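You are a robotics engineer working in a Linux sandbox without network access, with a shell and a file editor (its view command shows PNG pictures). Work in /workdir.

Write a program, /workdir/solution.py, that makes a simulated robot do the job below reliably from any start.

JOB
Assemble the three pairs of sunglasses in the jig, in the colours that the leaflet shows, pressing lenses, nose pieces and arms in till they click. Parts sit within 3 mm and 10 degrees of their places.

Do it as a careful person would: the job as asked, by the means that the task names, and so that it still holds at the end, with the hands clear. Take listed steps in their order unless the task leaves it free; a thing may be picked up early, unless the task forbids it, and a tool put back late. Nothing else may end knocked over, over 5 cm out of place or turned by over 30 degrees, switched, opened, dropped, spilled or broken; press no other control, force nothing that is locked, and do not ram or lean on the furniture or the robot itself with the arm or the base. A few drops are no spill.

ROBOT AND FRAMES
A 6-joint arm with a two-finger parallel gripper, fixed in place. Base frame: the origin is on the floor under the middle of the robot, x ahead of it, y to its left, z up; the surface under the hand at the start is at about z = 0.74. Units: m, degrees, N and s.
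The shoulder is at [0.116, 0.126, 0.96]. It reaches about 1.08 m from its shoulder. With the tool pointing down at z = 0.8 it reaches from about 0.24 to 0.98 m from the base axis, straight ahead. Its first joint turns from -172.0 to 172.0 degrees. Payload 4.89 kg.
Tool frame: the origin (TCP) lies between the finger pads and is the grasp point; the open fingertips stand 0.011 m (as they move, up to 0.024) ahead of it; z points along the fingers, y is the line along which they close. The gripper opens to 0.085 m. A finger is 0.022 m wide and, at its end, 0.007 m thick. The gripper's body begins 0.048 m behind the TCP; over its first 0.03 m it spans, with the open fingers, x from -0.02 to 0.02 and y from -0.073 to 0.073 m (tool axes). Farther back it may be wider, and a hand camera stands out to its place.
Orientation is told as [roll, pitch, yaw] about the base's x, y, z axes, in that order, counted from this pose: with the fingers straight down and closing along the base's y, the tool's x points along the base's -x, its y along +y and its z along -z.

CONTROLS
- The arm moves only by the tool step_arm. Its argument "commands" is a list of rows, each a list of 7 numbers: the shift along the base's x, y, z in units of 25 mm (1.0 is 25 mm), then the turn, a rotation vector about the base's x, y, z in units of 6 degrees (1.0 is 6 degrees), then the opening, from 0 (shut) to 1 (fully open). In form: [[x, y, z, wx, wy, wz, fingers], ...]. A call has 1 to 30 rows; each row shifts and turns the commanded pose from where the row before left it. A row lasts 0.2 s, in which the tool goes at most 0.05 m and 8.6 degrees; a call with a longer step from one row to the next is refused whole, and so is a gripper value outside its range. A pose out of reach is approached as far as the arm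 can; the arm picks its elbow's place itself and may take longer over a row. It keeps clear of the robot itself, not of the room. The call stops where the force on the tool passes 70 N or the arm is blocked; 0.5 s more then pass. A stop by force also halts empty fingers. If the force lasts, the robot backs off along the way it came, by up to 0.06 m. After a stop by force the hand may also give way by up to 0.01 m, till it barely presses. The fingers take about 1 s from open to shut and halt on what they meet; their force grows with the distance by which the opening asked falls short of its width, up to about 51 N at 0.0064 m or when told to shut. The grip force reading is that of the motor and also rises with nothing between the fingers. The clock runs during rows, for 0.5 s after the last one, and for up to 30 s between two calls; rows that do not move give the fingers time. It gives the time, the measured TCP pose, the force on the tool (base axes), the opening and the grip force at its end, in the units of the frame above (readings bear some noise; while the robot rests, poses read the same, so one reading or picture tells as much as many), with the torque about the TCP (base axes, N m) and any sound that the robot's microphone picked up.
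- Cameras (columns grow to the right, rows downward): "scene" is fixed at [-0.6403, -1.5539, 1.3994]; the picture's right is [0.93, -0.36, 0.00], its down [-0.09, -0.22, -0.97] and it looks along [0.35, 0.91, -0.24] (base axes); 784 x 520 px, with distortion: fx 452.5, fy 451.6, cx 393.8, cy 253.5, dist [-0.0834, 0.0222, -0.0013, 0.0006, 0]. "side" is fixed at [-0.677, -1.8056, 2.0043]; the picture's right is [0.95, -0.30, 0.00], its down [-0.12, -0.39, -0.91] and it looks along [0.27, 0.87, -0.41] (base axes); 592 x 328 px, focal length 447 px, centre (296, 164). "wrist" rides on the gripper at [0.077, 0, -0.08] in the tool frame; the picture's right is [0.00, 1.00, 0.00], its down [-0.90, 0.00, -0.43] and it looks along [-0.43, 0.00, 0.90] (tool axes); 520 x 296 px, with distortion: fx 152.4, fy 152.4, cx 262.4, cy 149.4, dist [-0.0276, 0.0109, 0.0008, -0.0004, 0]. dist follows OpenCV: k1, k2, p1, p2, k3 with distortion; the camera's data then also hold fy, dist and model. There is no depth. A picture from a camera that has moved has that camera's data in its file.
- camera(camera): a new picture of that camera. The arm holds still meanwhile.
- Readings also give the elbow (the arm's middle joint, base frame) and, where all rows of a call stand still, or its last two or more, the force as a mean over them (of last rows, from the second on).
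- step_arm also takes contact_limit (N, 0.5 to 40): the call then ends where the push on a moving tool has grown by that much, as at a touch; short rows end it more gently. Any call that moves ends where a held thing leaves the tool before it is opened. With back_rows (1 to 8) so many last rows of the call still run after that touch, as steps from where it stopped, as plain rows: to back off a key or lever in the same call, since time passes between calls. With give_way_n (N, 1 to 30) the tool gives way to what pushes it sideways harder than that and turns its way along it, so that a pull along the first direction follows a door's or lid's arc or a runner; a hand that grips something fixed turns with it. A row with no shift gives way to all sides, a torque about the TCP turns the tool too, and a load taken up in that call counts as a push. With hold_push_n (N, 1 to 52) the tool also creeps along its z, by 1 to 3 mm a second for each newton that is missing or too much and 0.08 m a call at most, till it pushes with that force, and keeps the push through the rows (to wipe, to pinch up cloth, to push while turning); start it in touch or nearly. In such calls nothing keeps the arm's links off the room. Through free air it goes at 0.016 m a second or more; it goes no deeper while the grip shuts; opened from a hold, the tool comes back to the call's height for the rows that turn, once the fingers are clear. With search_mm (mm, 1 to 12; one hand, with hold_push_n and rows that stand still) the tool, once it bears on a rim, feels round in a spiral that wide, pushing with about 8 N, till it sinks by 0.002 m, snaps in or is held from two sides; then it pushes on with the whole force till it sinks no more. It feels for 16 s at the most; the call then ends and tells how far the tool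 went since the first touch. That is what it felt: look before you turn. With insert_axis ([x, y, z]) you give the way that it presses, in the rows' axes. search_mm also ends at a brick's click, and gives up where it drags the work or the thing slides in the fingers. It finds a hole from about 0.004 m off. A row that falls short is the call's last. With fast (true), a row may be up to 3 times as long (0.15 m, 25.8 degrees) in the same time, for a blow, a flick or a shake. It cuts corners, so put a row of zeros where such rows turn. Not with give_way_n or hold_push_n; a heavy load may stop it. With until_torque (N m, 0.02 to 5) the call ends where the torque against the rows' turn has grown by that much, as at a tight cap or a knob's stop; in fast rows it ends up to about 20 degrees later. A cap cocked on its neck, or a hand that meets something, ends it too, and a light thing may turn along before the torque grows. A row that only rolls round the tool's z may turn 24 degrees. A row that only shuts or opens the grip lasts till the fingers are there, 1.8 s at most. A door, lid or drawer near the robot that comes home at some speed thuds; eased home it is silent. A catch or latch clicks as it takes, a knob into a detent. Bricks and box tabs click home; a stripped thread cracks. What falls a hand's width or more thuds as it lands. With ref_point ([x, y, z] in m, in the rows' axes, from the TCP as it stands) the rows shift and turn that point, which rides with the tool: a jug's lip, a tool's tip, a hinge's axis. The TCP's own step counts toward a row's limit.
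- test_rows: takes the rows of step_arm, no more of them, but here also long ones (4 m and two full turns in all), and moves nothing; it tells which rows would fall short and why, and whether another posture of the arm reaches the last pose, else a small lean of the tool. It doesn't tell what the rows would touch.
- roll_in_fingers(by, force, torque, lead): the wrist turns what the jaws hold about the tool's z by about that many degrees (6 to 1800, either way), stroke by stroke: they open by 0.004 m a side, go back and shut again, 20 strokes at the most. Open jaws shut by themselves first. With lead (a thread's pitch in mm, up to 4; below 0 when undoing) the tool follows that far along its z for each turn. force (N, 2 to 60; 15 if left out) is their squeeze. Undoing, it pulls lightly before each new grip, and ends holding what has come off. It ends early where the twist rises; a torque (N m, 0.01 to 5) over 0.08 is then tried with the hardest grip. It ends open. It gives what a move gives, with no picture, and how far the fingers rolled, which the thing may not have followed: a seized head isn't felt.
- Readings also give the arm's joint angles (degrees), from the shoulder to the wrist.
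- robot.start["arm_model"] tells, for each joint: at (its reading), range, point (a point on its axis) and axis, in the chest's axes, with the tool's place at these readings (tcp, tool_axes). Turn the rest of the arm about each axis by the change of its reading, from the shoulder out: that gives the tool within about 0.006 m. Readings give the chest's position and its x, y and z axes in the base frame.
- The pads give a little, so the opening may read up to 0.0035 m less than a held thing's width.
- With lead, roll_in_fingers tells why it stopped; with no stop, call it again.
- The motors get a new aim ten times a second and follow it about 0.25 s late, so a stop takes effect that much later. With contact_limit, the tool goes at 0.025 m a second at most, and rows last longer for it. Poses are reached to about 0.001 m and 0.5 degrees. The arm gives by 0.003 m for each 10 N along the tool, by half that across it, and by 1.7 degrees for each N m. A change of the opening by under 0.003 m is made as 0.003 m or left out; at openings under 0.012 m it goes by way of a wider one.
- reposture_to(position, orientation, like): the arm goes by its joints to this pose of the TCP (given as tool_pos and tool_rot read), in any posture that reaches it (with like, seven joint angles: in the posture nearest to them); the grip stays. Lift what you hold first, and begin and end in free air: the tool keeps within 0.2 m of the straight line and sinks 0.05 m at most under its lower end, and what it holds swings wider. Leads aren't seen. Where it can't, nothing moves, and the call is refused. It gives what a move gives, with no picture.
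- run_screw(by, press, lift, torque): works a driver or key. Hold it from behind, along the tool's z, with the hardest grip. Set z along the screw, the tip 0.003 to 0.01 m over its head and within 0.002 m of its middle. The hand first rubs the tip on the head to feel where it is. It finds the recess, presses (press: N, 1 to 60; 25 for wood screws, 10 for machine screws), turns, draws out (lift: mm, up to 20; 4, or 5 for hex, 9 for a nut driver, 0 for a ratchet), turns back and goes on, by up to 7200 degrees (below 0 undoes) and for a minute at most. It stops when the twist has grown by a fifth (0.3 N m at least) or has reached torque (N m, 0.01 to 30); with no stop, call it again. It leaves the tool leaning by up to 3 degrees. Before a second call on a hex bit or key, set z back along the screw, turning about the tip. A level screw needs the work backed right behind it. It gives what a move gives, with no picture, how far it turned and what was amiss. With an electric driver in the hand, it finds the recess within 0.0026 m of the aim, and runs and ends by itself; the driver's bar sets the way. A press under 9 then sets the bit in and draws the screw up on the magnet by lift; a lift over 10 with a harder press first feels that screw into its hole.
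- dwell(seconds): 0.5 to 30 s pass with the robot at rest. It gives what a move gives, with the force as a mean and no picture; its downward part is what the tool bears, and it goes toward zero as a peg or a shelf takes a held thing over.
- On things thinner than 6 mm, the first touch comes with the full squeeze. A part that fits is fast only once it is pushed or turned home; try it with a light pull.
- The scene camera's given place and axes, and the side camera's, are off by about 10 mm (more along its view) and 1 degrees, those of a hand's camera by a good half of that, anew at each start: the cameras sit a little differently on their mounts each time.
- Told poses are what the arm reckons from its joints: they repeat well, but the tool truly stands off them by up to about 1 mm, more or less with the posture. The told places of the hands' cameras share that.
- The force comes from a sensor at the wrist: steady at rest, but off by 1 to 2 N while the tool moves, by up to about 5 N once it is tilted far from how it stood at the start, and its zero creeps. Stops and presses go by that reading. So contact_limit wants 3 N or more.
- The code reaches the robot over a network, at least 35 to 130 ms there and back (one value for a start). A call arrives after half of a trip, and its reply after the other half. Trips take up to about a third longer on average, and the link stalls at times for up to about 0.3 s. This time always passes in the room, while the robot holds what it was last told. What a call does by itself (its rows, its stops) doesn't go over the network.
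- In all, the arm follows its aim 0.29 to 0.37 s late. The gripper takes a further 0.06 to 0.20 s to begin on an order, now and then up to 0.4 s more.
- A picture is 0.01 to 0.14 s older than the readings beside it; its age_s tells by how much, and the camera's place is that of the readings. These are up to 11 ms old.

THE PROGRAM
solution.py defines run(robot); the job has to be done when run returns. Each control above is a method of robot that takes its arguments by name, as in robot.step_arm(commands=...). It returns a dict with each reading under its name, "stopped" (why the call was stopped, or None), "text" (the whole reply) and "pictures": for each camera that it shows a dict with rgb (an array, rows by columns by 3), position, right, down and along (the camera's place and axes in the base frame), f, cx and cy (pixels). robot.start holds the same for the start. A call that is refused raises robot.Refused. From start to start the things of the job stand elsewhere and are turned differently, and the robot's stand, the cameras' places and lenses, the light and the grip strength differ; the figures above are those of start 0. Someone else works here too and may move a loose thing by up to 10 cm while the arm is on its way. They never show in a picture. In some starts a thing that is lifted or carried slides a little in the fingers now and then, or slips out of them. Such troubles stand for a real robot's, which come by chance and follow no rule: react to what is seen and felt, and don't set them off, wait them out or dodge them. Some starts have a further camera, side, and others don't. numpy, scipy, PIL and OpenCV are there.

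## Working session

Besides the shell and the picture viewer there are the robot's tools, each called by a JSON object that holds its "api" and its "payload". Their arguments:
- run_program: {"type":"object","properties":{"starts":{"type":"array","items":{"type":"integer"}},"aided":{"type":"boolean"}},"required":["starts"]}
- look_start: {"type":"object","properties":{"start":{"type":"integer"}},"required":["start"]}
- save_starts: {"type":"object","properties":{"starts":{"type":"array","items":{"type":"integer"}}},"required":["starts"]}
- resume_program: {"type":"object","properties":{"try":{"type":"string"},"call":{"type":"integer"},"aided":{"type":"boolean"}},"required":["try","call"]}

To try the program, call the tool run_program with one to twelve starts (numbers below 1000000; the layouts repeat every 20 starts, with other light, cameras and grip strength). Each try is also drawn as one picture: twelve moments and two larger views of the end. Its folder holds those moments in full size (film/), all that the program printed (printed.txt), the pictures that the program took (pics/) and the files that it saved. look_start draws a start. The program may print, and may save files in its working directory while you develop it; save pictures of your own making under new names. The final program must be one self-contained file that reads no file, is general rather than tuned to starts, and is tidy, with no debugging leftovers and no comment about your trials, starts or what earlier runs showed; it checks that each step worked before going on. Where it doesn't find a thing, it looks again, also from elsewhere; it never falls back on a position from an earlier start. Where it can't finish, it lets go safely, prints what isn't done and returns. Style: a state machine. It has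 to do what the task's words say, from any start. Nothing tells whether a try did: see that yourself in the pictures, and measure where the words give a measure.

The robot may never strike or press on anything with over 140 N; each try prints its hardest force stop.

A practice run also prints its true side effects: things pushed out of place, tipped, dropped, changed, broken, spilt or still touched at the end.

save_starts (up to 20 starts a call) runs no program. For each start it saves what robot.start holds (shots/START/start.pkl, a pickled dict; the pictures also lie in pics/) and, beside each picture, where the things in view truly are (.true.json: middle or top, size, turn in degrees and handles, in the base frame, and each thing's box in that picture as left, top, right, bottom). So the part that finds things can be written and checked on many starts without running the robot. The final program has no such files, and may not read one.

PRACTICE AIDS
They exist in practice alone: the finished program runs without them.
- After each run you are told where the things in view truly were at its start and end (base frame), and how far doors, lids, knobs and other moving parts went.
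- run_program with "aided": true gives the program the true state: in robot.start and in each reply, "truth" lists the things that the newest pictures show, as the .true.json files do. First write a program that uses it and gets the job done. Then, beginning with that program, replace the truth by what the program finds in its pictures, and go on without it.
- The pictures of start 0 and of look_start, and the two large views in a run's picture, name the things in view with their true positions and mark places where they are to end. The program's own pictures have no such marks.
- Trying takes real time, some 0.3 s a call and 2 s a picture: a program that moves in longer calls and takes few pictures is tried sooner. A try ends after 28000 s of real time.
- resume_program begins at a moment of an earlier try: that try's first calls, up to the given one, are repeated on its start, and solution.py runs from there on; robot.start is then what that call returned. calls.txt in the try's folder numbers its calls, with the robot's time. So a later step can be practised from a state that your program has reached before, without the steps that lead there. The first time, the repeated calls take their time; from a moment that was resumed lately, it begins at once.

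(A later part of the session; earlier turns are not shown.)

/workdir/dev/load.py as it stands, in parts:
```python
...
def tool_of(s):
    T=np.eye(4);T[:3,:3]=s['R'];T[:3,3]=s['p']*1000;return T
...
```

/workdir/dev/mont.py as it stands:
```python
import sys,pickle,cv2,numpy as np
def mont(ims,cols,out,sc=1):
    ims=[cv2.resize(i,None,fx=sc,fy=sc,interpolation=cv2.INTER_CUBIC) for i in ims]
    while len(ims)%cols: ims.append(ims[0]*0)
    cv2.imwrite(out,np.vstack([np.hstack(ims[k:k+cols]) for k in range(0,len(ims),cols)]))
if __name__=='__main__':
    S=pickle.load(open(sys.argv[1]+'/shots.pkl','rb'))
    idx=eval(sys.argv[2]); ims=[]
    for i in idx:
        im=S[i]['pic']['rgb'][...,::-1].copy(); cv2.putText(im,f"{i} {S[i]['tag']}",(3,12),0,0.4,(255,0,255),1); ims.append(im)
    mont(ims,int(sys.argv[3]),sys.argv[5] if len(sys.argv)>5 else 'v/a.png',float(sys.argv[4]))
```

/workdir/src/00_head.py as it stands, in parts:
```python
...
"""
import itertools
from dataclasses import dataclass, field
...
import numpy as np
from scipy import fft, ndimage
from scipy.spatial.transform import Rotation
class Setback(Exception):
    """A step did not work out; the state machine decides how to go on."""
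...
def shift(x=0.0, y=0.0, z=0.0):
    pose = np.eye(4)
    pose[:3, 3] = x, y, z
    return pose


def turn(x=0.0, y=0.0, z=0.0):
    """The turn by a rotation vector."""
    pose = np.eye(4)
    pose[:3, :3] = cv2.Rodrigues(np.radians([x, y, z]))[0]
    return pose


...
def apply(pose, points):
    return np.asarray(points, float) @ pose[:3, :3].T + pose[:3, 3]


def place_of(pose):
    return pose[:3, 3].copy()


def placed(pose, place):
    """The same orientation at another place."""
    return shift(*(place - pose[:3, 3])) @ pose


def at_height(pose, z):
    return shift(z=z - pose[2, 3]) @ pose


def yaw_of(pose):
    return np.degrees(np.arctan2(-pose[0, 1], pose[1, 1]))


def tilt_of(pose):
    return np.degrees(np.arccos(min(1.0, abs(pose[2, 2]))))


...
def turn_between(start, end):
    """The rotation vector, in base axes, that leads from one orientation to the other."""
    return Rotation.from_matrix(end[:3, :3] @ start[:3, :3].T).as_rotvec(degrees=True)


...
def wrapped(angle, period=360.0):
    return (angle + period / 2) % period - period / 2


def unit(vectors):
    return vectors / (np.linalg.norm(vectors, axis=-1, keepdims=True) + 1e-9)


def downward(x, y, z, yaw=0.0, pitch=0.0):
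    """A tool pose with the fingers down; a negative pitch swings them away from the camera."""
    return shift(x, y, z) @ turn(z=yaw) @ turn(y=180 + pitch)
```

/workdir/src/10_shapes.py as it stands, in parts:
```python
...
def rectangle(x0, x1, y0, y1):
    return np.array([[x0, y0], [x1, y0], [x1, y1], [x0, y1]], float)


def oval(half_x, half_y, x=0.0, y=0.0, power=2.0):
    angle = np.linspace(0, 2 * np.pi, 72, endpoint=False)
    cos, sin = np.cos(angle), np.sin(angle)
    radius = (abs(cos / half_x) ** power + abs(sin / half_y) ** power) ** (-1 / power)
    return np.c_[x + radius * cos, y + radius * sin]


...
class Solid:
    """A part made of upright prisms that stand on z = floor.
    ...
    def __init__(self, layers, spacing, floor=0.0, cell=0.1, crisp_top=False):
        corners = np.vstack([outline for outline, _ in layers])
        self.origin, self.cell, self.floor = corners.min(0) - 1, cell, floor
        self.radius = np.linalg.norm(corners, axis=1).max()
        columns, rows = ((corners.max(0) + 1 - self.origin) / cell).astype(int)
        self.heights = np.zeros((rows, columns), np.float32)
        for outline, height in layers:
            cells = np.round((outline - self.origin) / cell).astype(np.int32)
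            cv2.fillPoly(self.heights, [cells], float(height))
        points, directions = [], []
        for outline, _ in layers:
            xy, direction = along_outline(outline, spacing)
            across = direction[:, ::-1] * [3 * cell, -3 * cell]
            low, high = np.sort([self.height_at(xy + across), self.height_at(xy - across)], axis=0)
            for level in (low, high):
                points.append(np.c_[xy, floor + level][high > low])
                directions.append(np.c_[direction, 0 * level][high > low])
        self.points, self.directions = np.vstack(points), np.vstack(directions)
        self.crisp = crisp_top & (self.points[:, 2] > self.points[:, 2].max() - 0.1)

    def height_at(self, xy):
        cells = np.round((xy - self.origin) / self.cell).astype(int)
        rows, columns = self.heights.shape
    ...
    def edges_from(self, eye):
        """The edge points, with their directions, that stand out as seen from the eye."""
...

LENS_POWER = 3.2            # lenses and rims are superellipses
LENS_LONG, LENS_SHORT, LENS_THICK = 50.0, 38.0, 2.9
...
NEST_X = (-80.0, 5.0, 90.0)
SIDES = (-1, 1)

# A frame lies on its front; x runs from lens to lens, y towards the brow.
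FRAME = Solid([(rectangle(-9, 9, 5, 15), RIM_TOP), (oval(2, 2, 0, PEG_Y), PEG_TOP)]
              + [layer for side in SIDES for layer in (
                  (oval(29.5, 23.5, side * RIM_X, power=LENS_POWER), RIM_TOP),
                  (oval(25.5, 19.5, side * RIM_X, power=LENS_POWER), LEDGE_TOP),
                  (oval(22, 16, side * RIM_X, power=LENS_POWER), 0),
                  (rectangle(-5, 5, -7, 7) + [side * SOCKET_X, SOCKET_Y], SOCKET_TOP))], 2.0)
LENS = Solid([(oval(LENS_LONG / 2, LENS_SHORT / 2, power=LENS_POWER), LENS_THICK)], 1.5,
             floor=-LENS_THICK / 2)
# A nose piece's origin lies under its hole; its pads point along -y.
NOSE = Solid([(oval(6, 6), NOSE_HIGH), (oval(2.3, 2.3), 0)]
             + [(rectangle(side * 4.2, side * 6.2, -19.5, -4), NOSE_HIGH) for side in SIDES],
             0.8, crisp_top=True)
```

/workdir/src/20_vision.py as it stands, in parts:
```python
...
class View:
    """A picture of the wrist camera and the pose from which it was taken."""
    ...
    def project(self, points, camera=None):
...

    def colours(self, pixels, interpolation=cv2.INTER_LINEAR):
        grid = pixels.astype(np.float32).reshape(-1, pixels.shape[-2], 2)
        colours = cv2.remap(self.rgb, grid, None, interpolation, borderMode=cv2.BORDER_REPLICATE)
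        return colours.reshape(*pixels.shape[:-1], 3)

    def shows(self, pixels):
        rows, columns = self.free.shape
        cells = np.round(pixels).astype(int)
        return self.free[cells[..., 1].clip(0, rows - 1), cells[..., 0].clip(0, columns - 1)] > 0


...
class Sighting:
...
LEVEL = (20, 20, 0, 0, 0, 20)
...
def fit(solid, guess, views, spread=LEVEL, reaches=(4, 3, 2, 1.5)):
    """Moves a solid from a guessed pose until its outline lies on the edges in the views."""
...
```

```bash
cd /workdir && python - <<'E'
s=open('src/10_shapes.py').read()
i=s.index('LENS_POWER = 3.2')
s=s[:i]+'''SIDES = (-1, 1)
LENS_POWER = 3.0            # lenses and rims are superellipses
LENS_LONG, LENS_SHORT = 50.0, 38.0
LENS_EDGE, LENS_UNDER, LENS_OVER = 1.3, 1.3, 1.6    # edge thickness; faces from its middle
RIM_X, RIM_TOP, LEDGE_TOP = 34.0, 4.5, 1.8
PEG_Y, PEG_TOP, PEG_WIDTH = 10.0, 10.5, 4.0
SOCKET_X, SOCKET_Y, SOCKET_TOP, SOCKET_FLOOR = 67.0, 8.0, 12.9, 4.3
NOSE_WIDTH, NOSE_HIGH = 12.4, 9.0
ARM_THICK, ARM_LONG = 4.0, 136.5
PLATE_TOP, BOARD_TOP, POST_TOP, RACK_TOP, SLOT_FLOOR = 10.0, 8.0, 22.0, 40.0, 5.0

# A frame lies on its front; x runs from lens to lens, y towards the brow.
FRAME = Solid([(rectangle(-9, 9, 5, 15), RIM_TOP), (oval(2, 2, 0, PEG_Y), PEG_TOP)]
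              + [layer for side in SIDES for layer in (
                  (oval(29.5, 23.5, side * RIM_X, power=LENS_POWER), RIM_TOP),
                  (oval(25.5, 19.5, side * RIM_X, power=LENS_POWER), LEDGE_TOP),
                  (oval(22.6, 16.6, side * RIM_X, power=LENS_POWER), 0),
                  (rectangle(-5, 5, -7, 7) + [side * SOCKET_X, SOCKET_Y], SOCKET_TOP))], 2.0)
LENS = Solid([(oval(LENS_LONG / 2, LENS_SHORT / 2, power=LENS_POWER), LENS_EDGE)], 1.5,
             floor=-LENS_EDGE / 2)
# A nose piece's origin lies under its hole; its pads point along -y.
NOSE = Solid([(oval(5.7, 5.7), NOSE_HIGH), (oval(2.3, 2.3), 0)]
             + [(rectangle(side * 4.15, side * 6.2, -19, -4), NOSE_HIGH) for side in SIDES],
             0.8, crisp_top=True)
# An arm's origin is the end of its tenon; y runs along it and its hook bends towards x.
ARM = Solid([(np.array([[4, 0], [4, 8.5], [6, 8.5], [3.6, 100.6], [12.7, 122.8], [22.6, ARM_LONG],
                        [15.6, ARM_LONG], [3.5, 122.8], [-3.6, 100.6], [-6, 8.5], [-4, 8.5],
                        [-4, 0]]), ARM_THICK)], 1.5, floor=-ARM_THICK / 2)
UPRIGHT = turn(z=-90) @ turn(x=90)      # stands an arm up, its hook towards -y

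# The fixtures' origins lie on the table, under their middles; x runs along them.
PLATE = Solid([(rectangle(-124, 124, -89, 89), PLATE_TOP)], 4.0, cell=0.4)
NESTS = [shift(x, 0, PLATE_TOP) @ turn(z=-90) for x in (-85, 0, 85)]
LOCATORS = Solid([(outline + nest[:2, 3], height)
                  for nest in NESTS for side in SIDES
                  for chamfer, height in ((0, 1.7), (2, 3.8))
                  for outline in (rectangle(24.2 + chamfer, 29.4, side * 26, side * 42),
                                  rectangle(-24.2 - chamfer, -29.4, side * 26, side * 42),
                                  rectangle(0, 16, side * (72.4 + chamfer), side * 77.6))],
                 2.0, floor=PLATE_TOP)
BOARD = Solid([(rectangle(-114, 114, -69.5, 69.5), BOARD_TOP)], 4.0, cell=0.4)
POST = Solid([(oval(12, 12), POST_TOP)], 1.5, floor=-POST_TOP)
POSTS = [shift(x, y, POST_TOP) for y in (32.5, -32.5) for x in (-85, 0, 85)]
RACK = Solid([(rectangle(-115.3, 115.3, -16.1, 16.1), RACK_TOP)], 4.0, cell=0.4)
SLOTS = [shift(x, 0, SLOT_FLOOR) for x in range(-100, 101, 40)]
'''
s=s.replace('''        self.radius = np.linalg.norm(corners, axis=1).max()
''','''        self.radius = np.linalg.norm(corners, axis=1).max()
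        self.face = floor + layers[0][1]
''')
open('src/10_shapes.py','w').write(s)

s=open('src/20_vision.py').read()
s=s.replace('''    def colours(self, pixels''','''    def on_plane(self, pixels, plane):
        """Where the pixels' rays meet the x-y plane of a pose."""
        flat = cv2.undistortPoints(((pixels - self.centre) / self.focal)[:, None],
                                   np.eye(3), self.distortion)[:, 0]
        rays, eye = np.c_[flat, np.ones(len(flat))] @ self.pose[:3, :3].T, self.pose[:3, 3]
        return eye + rays * ((plane[:3, 3] - eye) @ plane[:3, 2] / (rays @ plane[:3, 2]))[:, None]

    def colours(self, pixels''')
s+='''

def edge_map(view, grid):
    """The edges on a grid of points, as complex numbers whose angle is twice their direction."""
    pixels = view.project(grid)
    plan = cv2.GaussianBlur(view.colours(pixels), (0, 0), 0.7)
    down, right = np.gradient(plan, axis=(0, 1))
    edges = ((right + 1j * down) ** 2).sum(2)
    edges *= view.shows(pixels) / (abs(edges) + 7.0 ** 2)
    return cv2.GaussianBlur(np.dstack([edges.real, edges.imag]).astype(np.float32), (0, 0), 0.7)


def search(solid, view, around, radius, cell, yaws, count):
    """The most likely level poses of a solid near a pose, and at its height."""
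    margin = int(solid.radius / cell) + 2
    steps = cell * np.arange(-int(radius / cell) - margin, int(radius / cell) + margin + 1)
    grid = np.stack(np.broadcast_arrays(steps, steps[:, None], solid.face), -1)
    edges = edge_map(view, apply(around, grid))
    best_score, best_yaw = -1.0, 0.0
    for yaw in yaws:
        cells = np.round(apply(turn(z=yaw), solid.plan[0]) / cell).astype(int) + margin
        doubled = -(apply(turn(z=yaw), solid.plan[1]) @ [1, 1j, 0]) ** 2 / len(cells)
        pattern = np.zeros((2 * margin + 1, 2 * margin + 1, 2), np.float32)
        np.add.at(pattern, (cells[:, 1], cells[:, 0]), np.c_[doubled.real, doubled.imag])
        score = cv2.matchTemplate(edges, pattern, cv2.TM_CCORR)
        best_yaw = np.where(score > best_score, yaw, best_yaw)
        best_score = np.maximum(score, best_score)
    rows, columns = np.nonzero((best_score == ndimage.maximum_filter(best_score, 9))
                               & (best_score > 0.15))
    order = np.argsort(-best_score[rows, columns])[:count]
    return [around @ shift(steps[column + margin], steps[row + margin])
            @ turn(z=best_yaw[row, column]) for row, column in zip(rows[order], columns[order])]


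def best_fit(solid, guesses, views, spread=LEVEL, reaches=(4, 3, 2, 1.5)):
    fits = [fit(solid, guess, views, spread, reaches) for guess in guesses]
    return max(fits, key=lambda sighting: sighting.quality, default=Sighting(np.eye(4), 0.0))
'''
open('src/20_vision.py','w').write(s)
s=open('src/10_shapes.py').read()
s=s.replace('''.max() - 0.1)

''','''.max() - 0.1)
        self.plan = self.edges_from(np.array([0, 0, 1e5]))

''')
open('src/10_shapes.py','w').write(s)
E
cat > src/30_hand.py <<'E'
# ---------------------------------------------------------------- the hand

FULL_OPENING = 85.0
ROW_SHIFT, ROW_TURN, ROWS_PER_CALL = 25.0, 6.0, 30


class Hand:
    """Moves the gripper and keeps what it last felt and heard."""

    def __init__(self, robot):
        self.robot, self.correction, self.clicked = robot, np.eye(4), False
        self.read(robot.start)
        self.aim, self.asked = self.pose, min(self.opening, FULL_OPENING)
        model = robot.start["arm_model"]
        self.pivot = 1000 * np.array(model["point"][0])
        self.sidestep = (1000 * np.array(model["tcp"]) - self.pivot) @ model["axis"][1]

    def read(self, reply):
        roll, pitch, yaw = reply["tool_rot"]
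        self.pose = (shift(*1000 * np.array(reply["tool_pos"]))
                     @ turn(z=yaw) @ turn(y=pitch) @ turn(x=roll) @ turn(y=180))
        self.force = np.array(reply["force"], float)
        self.opening, self.squeeze = 1000 * reply["opening"], reply["finger_force"]
        self.stopped = reply["stopped"]
        self.clicked |= bool(re.search("heard:.*(snap|click)", reply["text"]))

    def heading(self, pose):
        """The angle of the arm's first joint at a pose."""
        x, y = pose[:2, 3] - self.pivot[:2]
        return np.degrees(np.arctan2(y, x) - np.arcsin(min(1, self.sidestep / np.hypot(x, y))))

    def wrist_roll(self, pose):
        return wrapped(self.heading(pose) - yaw_of(pose))

    def rows_to(self, goal, stride):
        """Rows along a straight line, turning the way round that the wrist can follow."""
        ends = (self.aim, goal)
        yaws = [self.heading(pose) - self.wrist_roll(pose) for pose in ends]
        first, last = (turn(z=-yaw) @ pose for yaw, pose in zip(yaws, ends))
        lean, swing, way = turn_between(first, last), yaws[1] - yaws[0], (goal - self.aim)[:3, 3]
        count = int(max(np.linalg.norm(way) / stride, (np.linalg.norm(lean) + abs(swing)) / 8)) + 1
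        turns = [turn(z=yaws[0] + share * swing) @ turn(*share * lean) @ first
                 for share in np.linspace(0, 1, count + 1)]
        return [np.r_[way / count / ROW_SHIFT, turn_between(before, after) / ROW_TURN,
                      self.asked / FULL_OPENING].tolist() for before, after in zip(turns, turns[1:])]

    def move(self, goal, stride=40.0, **options):
        """Goes straight to a pose, and tells whether nothing stopped it."""
        rows, start = self.rows_to(goal, stride), self.aim
        for first in range(0, len(rows), ROWS_PER_CALL):
            self.read(self.robot.step_arm(commands=rows[first:first + ROWS_PER_CALL], **options))
            if self.stopped:
                way = unit((goal - start)[:3, 3])
                on_line = shift(*way * ((self.pose - start)[:3, 3] @ way)) @ start
                self.aim = on_line if "row's line" in self.stopped else self.pose
                return False
        self.aim = goal
        return True

    def glide(self, goal, stride=40.0):
        """A move through free air, after which the aim is known to lie close to the reading."""
        if not self.move(goal, stride):
            raise Setback(f"a move was stopped: {self.stopped}")
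        place = place_of(self.pose) + (self.aim - self.pose)[:3, 3].clip(-0.8, 0.8)
        self.aim = placed(turn(*turn_between(self.pose, self.aim).clip(-0.4, 0.4)) @ self.pose, place)

    def travel(self, goal, height):
        """Goes up to a height, across and down."""
        height = max(height, min(self.aim[2, 3], goal[2, 3]))
        if self.aim[2, 3] < height - 1:
            self.glide(at_height(self.aim, height))
        if goal[2, 3] < height - 1:
            self.glide(at_height(goal, height))
        self.glide(goal)

    def feel(self, way, limit=3.5):
        """Moves gently by a vector, and tells whether it touched something."""
        return not self.move(shift(*way) @ self.aim, max(1.0, np.linalg.norm(way) / 25),
                             contact_limit=limit)

    def grip(self, opening):
        self.asked = float(np.clip(opening, 0, FULL_OPENING))
        self.move(self.aim)

    def view(self):
        picture = self.robot.camera(camera="wrist")["pictures"]["wrist"]
        return View(picture, self.pose, self.opening, self.correction)
E
sed -i 's/^import itertools$/import itertools\nimport re/; s/from scipy import fft, ndimage/from scipy import ndimage/' src/00_head.py
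cat > dev/dbg.py <<'E'


# ======== development hooks
import pickle as _pk, time as _time
np.set_printoptions(precision=1, suppress=True, linewidth=170)
_LOG = None
_SHOTS = []
def log(*a):
    global _LOG
    if _LOG is None: _LOG = open('log.txt', 'w')
    print(*a, file=_LOG, flush=True)
def desc(T): return f"{T[:3,3]} y{yaw_of(T):.1f} t{tilt_of(T):.1f}"
def _view(self, tag=''):
    import sys
    r = self.robot.camera(camera="wrist"); pic = r["pictures"]["wrist"]
    tag = tag or '/'.join(sys._getframe(k).f_code.co_name for k in (3, 2, 1))
    self.truth = r.get('truth')
    with open('shots.pk', 'ab') as f:
        _pk.dump(dict(tag=tag, pic=pic, p=self.pose[:3, 3] / 1000, R=self.pose[:3, :3], opening=self.opening / 1000, truth=self.truth, corr=self.correction), f)
    _SHOTS.append(tag)
    v = View(pic, self.pose, self.opening, self.correction); v.n = len(_SHOTS) - 1
    return v
Hand.view = _view
E
cat > dev/x1.py <<'E'
def cam_pose(target, dist, yaw, pitch, off=0):
    R = downward(0,0,0,yaw,pitch); a=np.radians(25.4-off)
    return placed(R, np.array(target,float) - R[:3,:3]@(np.array([-np.sin(a),0,np.cos(a)])*dist+[75.5,0,-79.3]))
def run(robot):
    h = Hand(robot); T={}
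    for y in (-350,0,350):
        h.travel(downward(560,y,1020),1020); h.view('survey')
        for t in h.truth: T[t['name'],tuple(t['centre'])]=t
    a=np.array(min(t['centre'] for t in T.values() if 'arm' in t['name']))*1000
    J=np.array([a[0]+105,a[1]+391,750]); log('J',J)
    h.travel(downward(J[0]-30,J[1],900),950); h.view('jig0')
    for dx,z,yaw,pitch in ((-40,810,0,0),(-40,850,0,20),(-40,830,0,-25),(-20,820,75,0),(-70,830,130,0),(-20,820,-90,0),(-70,830,-160,0)):
        h.travel(downward(J[0]+dx,J[1],z,yaw,pitch),830); h.view('jig')
    h.asked=0
    h.travel(downward(J[0]-42,J[1],786),800); h.feel([0,0,-25]); log('touch',desc(h.pose),h.force)
    h.travel(downward(J[0]-42,J[1],830),800); h.grip(85)
    for dx,dy,z,p in ((0,0,930,-30),(60,-100,900,-35),(60,60,900,-35)):
        h.travel(downward(J[0]+dx,J[1]+dy,z,0,p),830); h.view('leaf')
    B=J+[-5,-235,12]
    for dx in (-85,0,85):
        h.travel(cam_pose(B+[dx,0,0],170,-90,20),850); h.view('board')
    for dx in (60,-60):
        h.travel(cam_pose(B+[dx,10,0],150,-90,-10),850); h.view('board')
    for dx in (-60,40):
        h.travel(cam_pose(B+[dx,15,0],150,0,0),850); h.view('board')
    for dx in (-40,40):
        h.travel(downward(J[0]-5+dx,J[1]-385,925,-90,0),930); h.view('rack')
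    h.travel(downward(J[0]-60,J[1],950,0,0),950)
    for x,y in ((J[0]-150,J[1]),(500,150),(500,380),(680,380),(680,170)):
        h.travel(cam_pose([x,y,740],230,0,15),860); h.view('sweep')
    for g in (downward(984,244,770),downward(984,244,770,10,-15),downward(700,0,770,170,0)):
        r=robot.test_rows(commands=h.rows_to(g,400)); log({k:v for k,v in r.items() if k!='truth'})
E
cat > dev/mk.sh <<'E'
#!/bin/bash
# mk.sh [extra files]: builds solution.py from src plus extras
cd /workdir
python - "$@" <<'P'
import glob,sys
parts=[open(f).read().strip('\n') for f in sorted(glob.glob('src/*.py'))+sys.argv[1:]]
open('solution.py','w').write('\n\n\n'.join(parts)+'\n')
P
python -c "import solution" && wc -l solution.py
E
chmod +x dev/mk.sh; time dev/mk.sh dev/dbg.py dev/x1.py
```

```text
571 solution.py
real	0m0.872s
user	0m0.576s
sys	0m0.110s
```

{"api": "run_program", "payload": {"starts": [15], "aided": true}}

```text
start 15: the program ran to its end; ended at 104 s after 91 calls; force stops 0; side effects: none; picture: runs/011_start15/film.png
truly, at the start (base frame, m): black frame middle [0.596, 0.123, 0.747], turned 178.0 degrees; red frame middle [0.642, 0.502, 0.747], turned -135.0 degrees; white frame middle [0.794, 0.223, 0.747], turned -109.0 degrees; green lens middle [0.515, -0.223, 0.763], turned -90.0 degrees; green lens middle [0.576, -0.297, 0.757], turned -90.0 degrees; brown lens middle [0.515, -0.297, 0.763], turned -80.0 degrees; brown lens middle [0.685, -0.223, 0.763], turned -90.0 degrees; blue lens middle [0.596, -0.219, 0.763], turned -96.0 degrees; blue lens middle [0.685, -0.288, 0.763], turned -90.0 degrees; nose piece middle [0.549, 0.271, 0.745], turned -28.0 degrees; nose piece middle [0.62, 0.32, 0.745], turned 114.0 degrees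; nose piece middle [0.414, 0.173, 0.745], turned -158.0 degrees; black arm middle [0.66, -0.411, 0.814], turned 0.0 degrees; black arm middle [0.54, -0.411, 0.814], turned 0.0 degrees; red arm middle [0.5, -0.411, 0.814], turned 0.0 degrees; red arm middle [0.62, -0.411, 0.814], turned 0.0 degrees
truly, at the end (base frame, m): black frame middle [0.596, 0.123, 0.747], turned 178.0 degrees; red frame middle [0.642, 0.502, 0.747], turned -135.0 degrees; white frame middle [0.794, 0.223, 0.747], turned -109.0 degrees; green lens middle [0.515, -0.223, 0.763], turned -90.0 degrees; green lens middle [0.576, -0.297, 0.757], turned -90.0 degrees; brown lens middle [0.515, -0.297, 0.763], turned -80.0 degrees; brown lens middle [0.685, -0.223, 0.763], turned -90.0 degrees; blue lens middle [0.596, -0.219, 0.763], turned -96.0 degrees; blue lens middle [0.685, -0.288, 0.763], turned -90.0 degrees; nose piece middle [0.549, 0.271, 0.745], turned -28.0 degrees; nose piece middle [0.62, 0.32, 0.745], turned 114.0 degrees; black arm middle [0.66, -0.411, 0.814], turned 0.0 degrees; black arm middle [0.54, -0.411, 0.814], turned 0.0 degrees; red arm middle [0.5, -0.411, 0.814], turned 0.0 degrees; red arm middle [0.62, -0.411, 0.814], turned 0.0 degrees; white arm middle [0.58, -0.411, 0.814], turned 0.0 degrees
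```

```bash
cd /workdir && cat runs/011_start15/log.txt; cat >> dev/load.py <<'E'
def shots(run):
    run=glob.glob(f'/workdir/runs/{run}')[0]; out=[]
    with open(run+'/shots.pk','rb') as f:
        while True:
            try: out.append(pickle.load(f))
            except EOFError: return out
def vs(run,corr=None,tag=None):
    out=[]
    for n,s in enumerate(shots(run)):
        if tag is None or s['tag']==tag:
            v=View(s['pic'],tool_of(s),s['opening']*1000,s['corr'] if corr is None else corr); v.truth=s['truth']; v.tag=s['tag']; v.n=n; out.append(v)
    return out
def bgr(v,txt=None):
    im=v.rgb[...,::-1].clip(0,255).astype(np.uint8).copy(); cv2.putText(im,txt or f"{v.n} {v.tag}",(3,12),0,0.4,(255,0,255),1); return im
E
cat > dev/show.py <<'E'
from load import *
V=vs(sys.argv[1]); idx=eval(sys.argv[2]); ims=[bgr(V[i]) for i in idx]
if len(sys.argv)>5:
    x0,x1,y0,y1=eval(sys.argv[5]); ims=[im[y0:y1,x0:x1] for im in ims]
mont(ims,int(sys.argv[3]),'v/a.png',float(sys.argv[4]))
E
python dev/show.py 011_start15 "[0,1,2,3,4,8,10,11,12,13,14,15,17,20,21,24]" 4 0.9
```

```text
J [605. -20. 750.]
touch [562.7 -20.1 773.3] y-0.2 t0.2 [-0.4 -0.2  0.1]
{'stopped': None, 'text': 'would fall short: row 2 (row 2: joint 3 at its end (1 is at the shoulder); short by 0.041 m and 2.0 degrees; no clear posture reaches the last pose from here; it does with the tool turned by [21.0, -21.0, 0.0] degrees about the base axes)', 'would fall short': 'row 2 (row 2: joint 3 at its end (1 is at the shoulder); short by 0.041 m and 2.0 degrees; no clear posture reaches the last pose from here; it does with the tool turned by [21.0, -21.0, 0.0] degrees about the base axes)', 'pictures': {}}
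{'stopped': None, 'text': 'every row is in reach', 'every row is in reach': '', 'pictures': {}}
{'stopped': None, 'text': 'every row is in reach', 'every row is in reach': '', 'pictures': {}}
```

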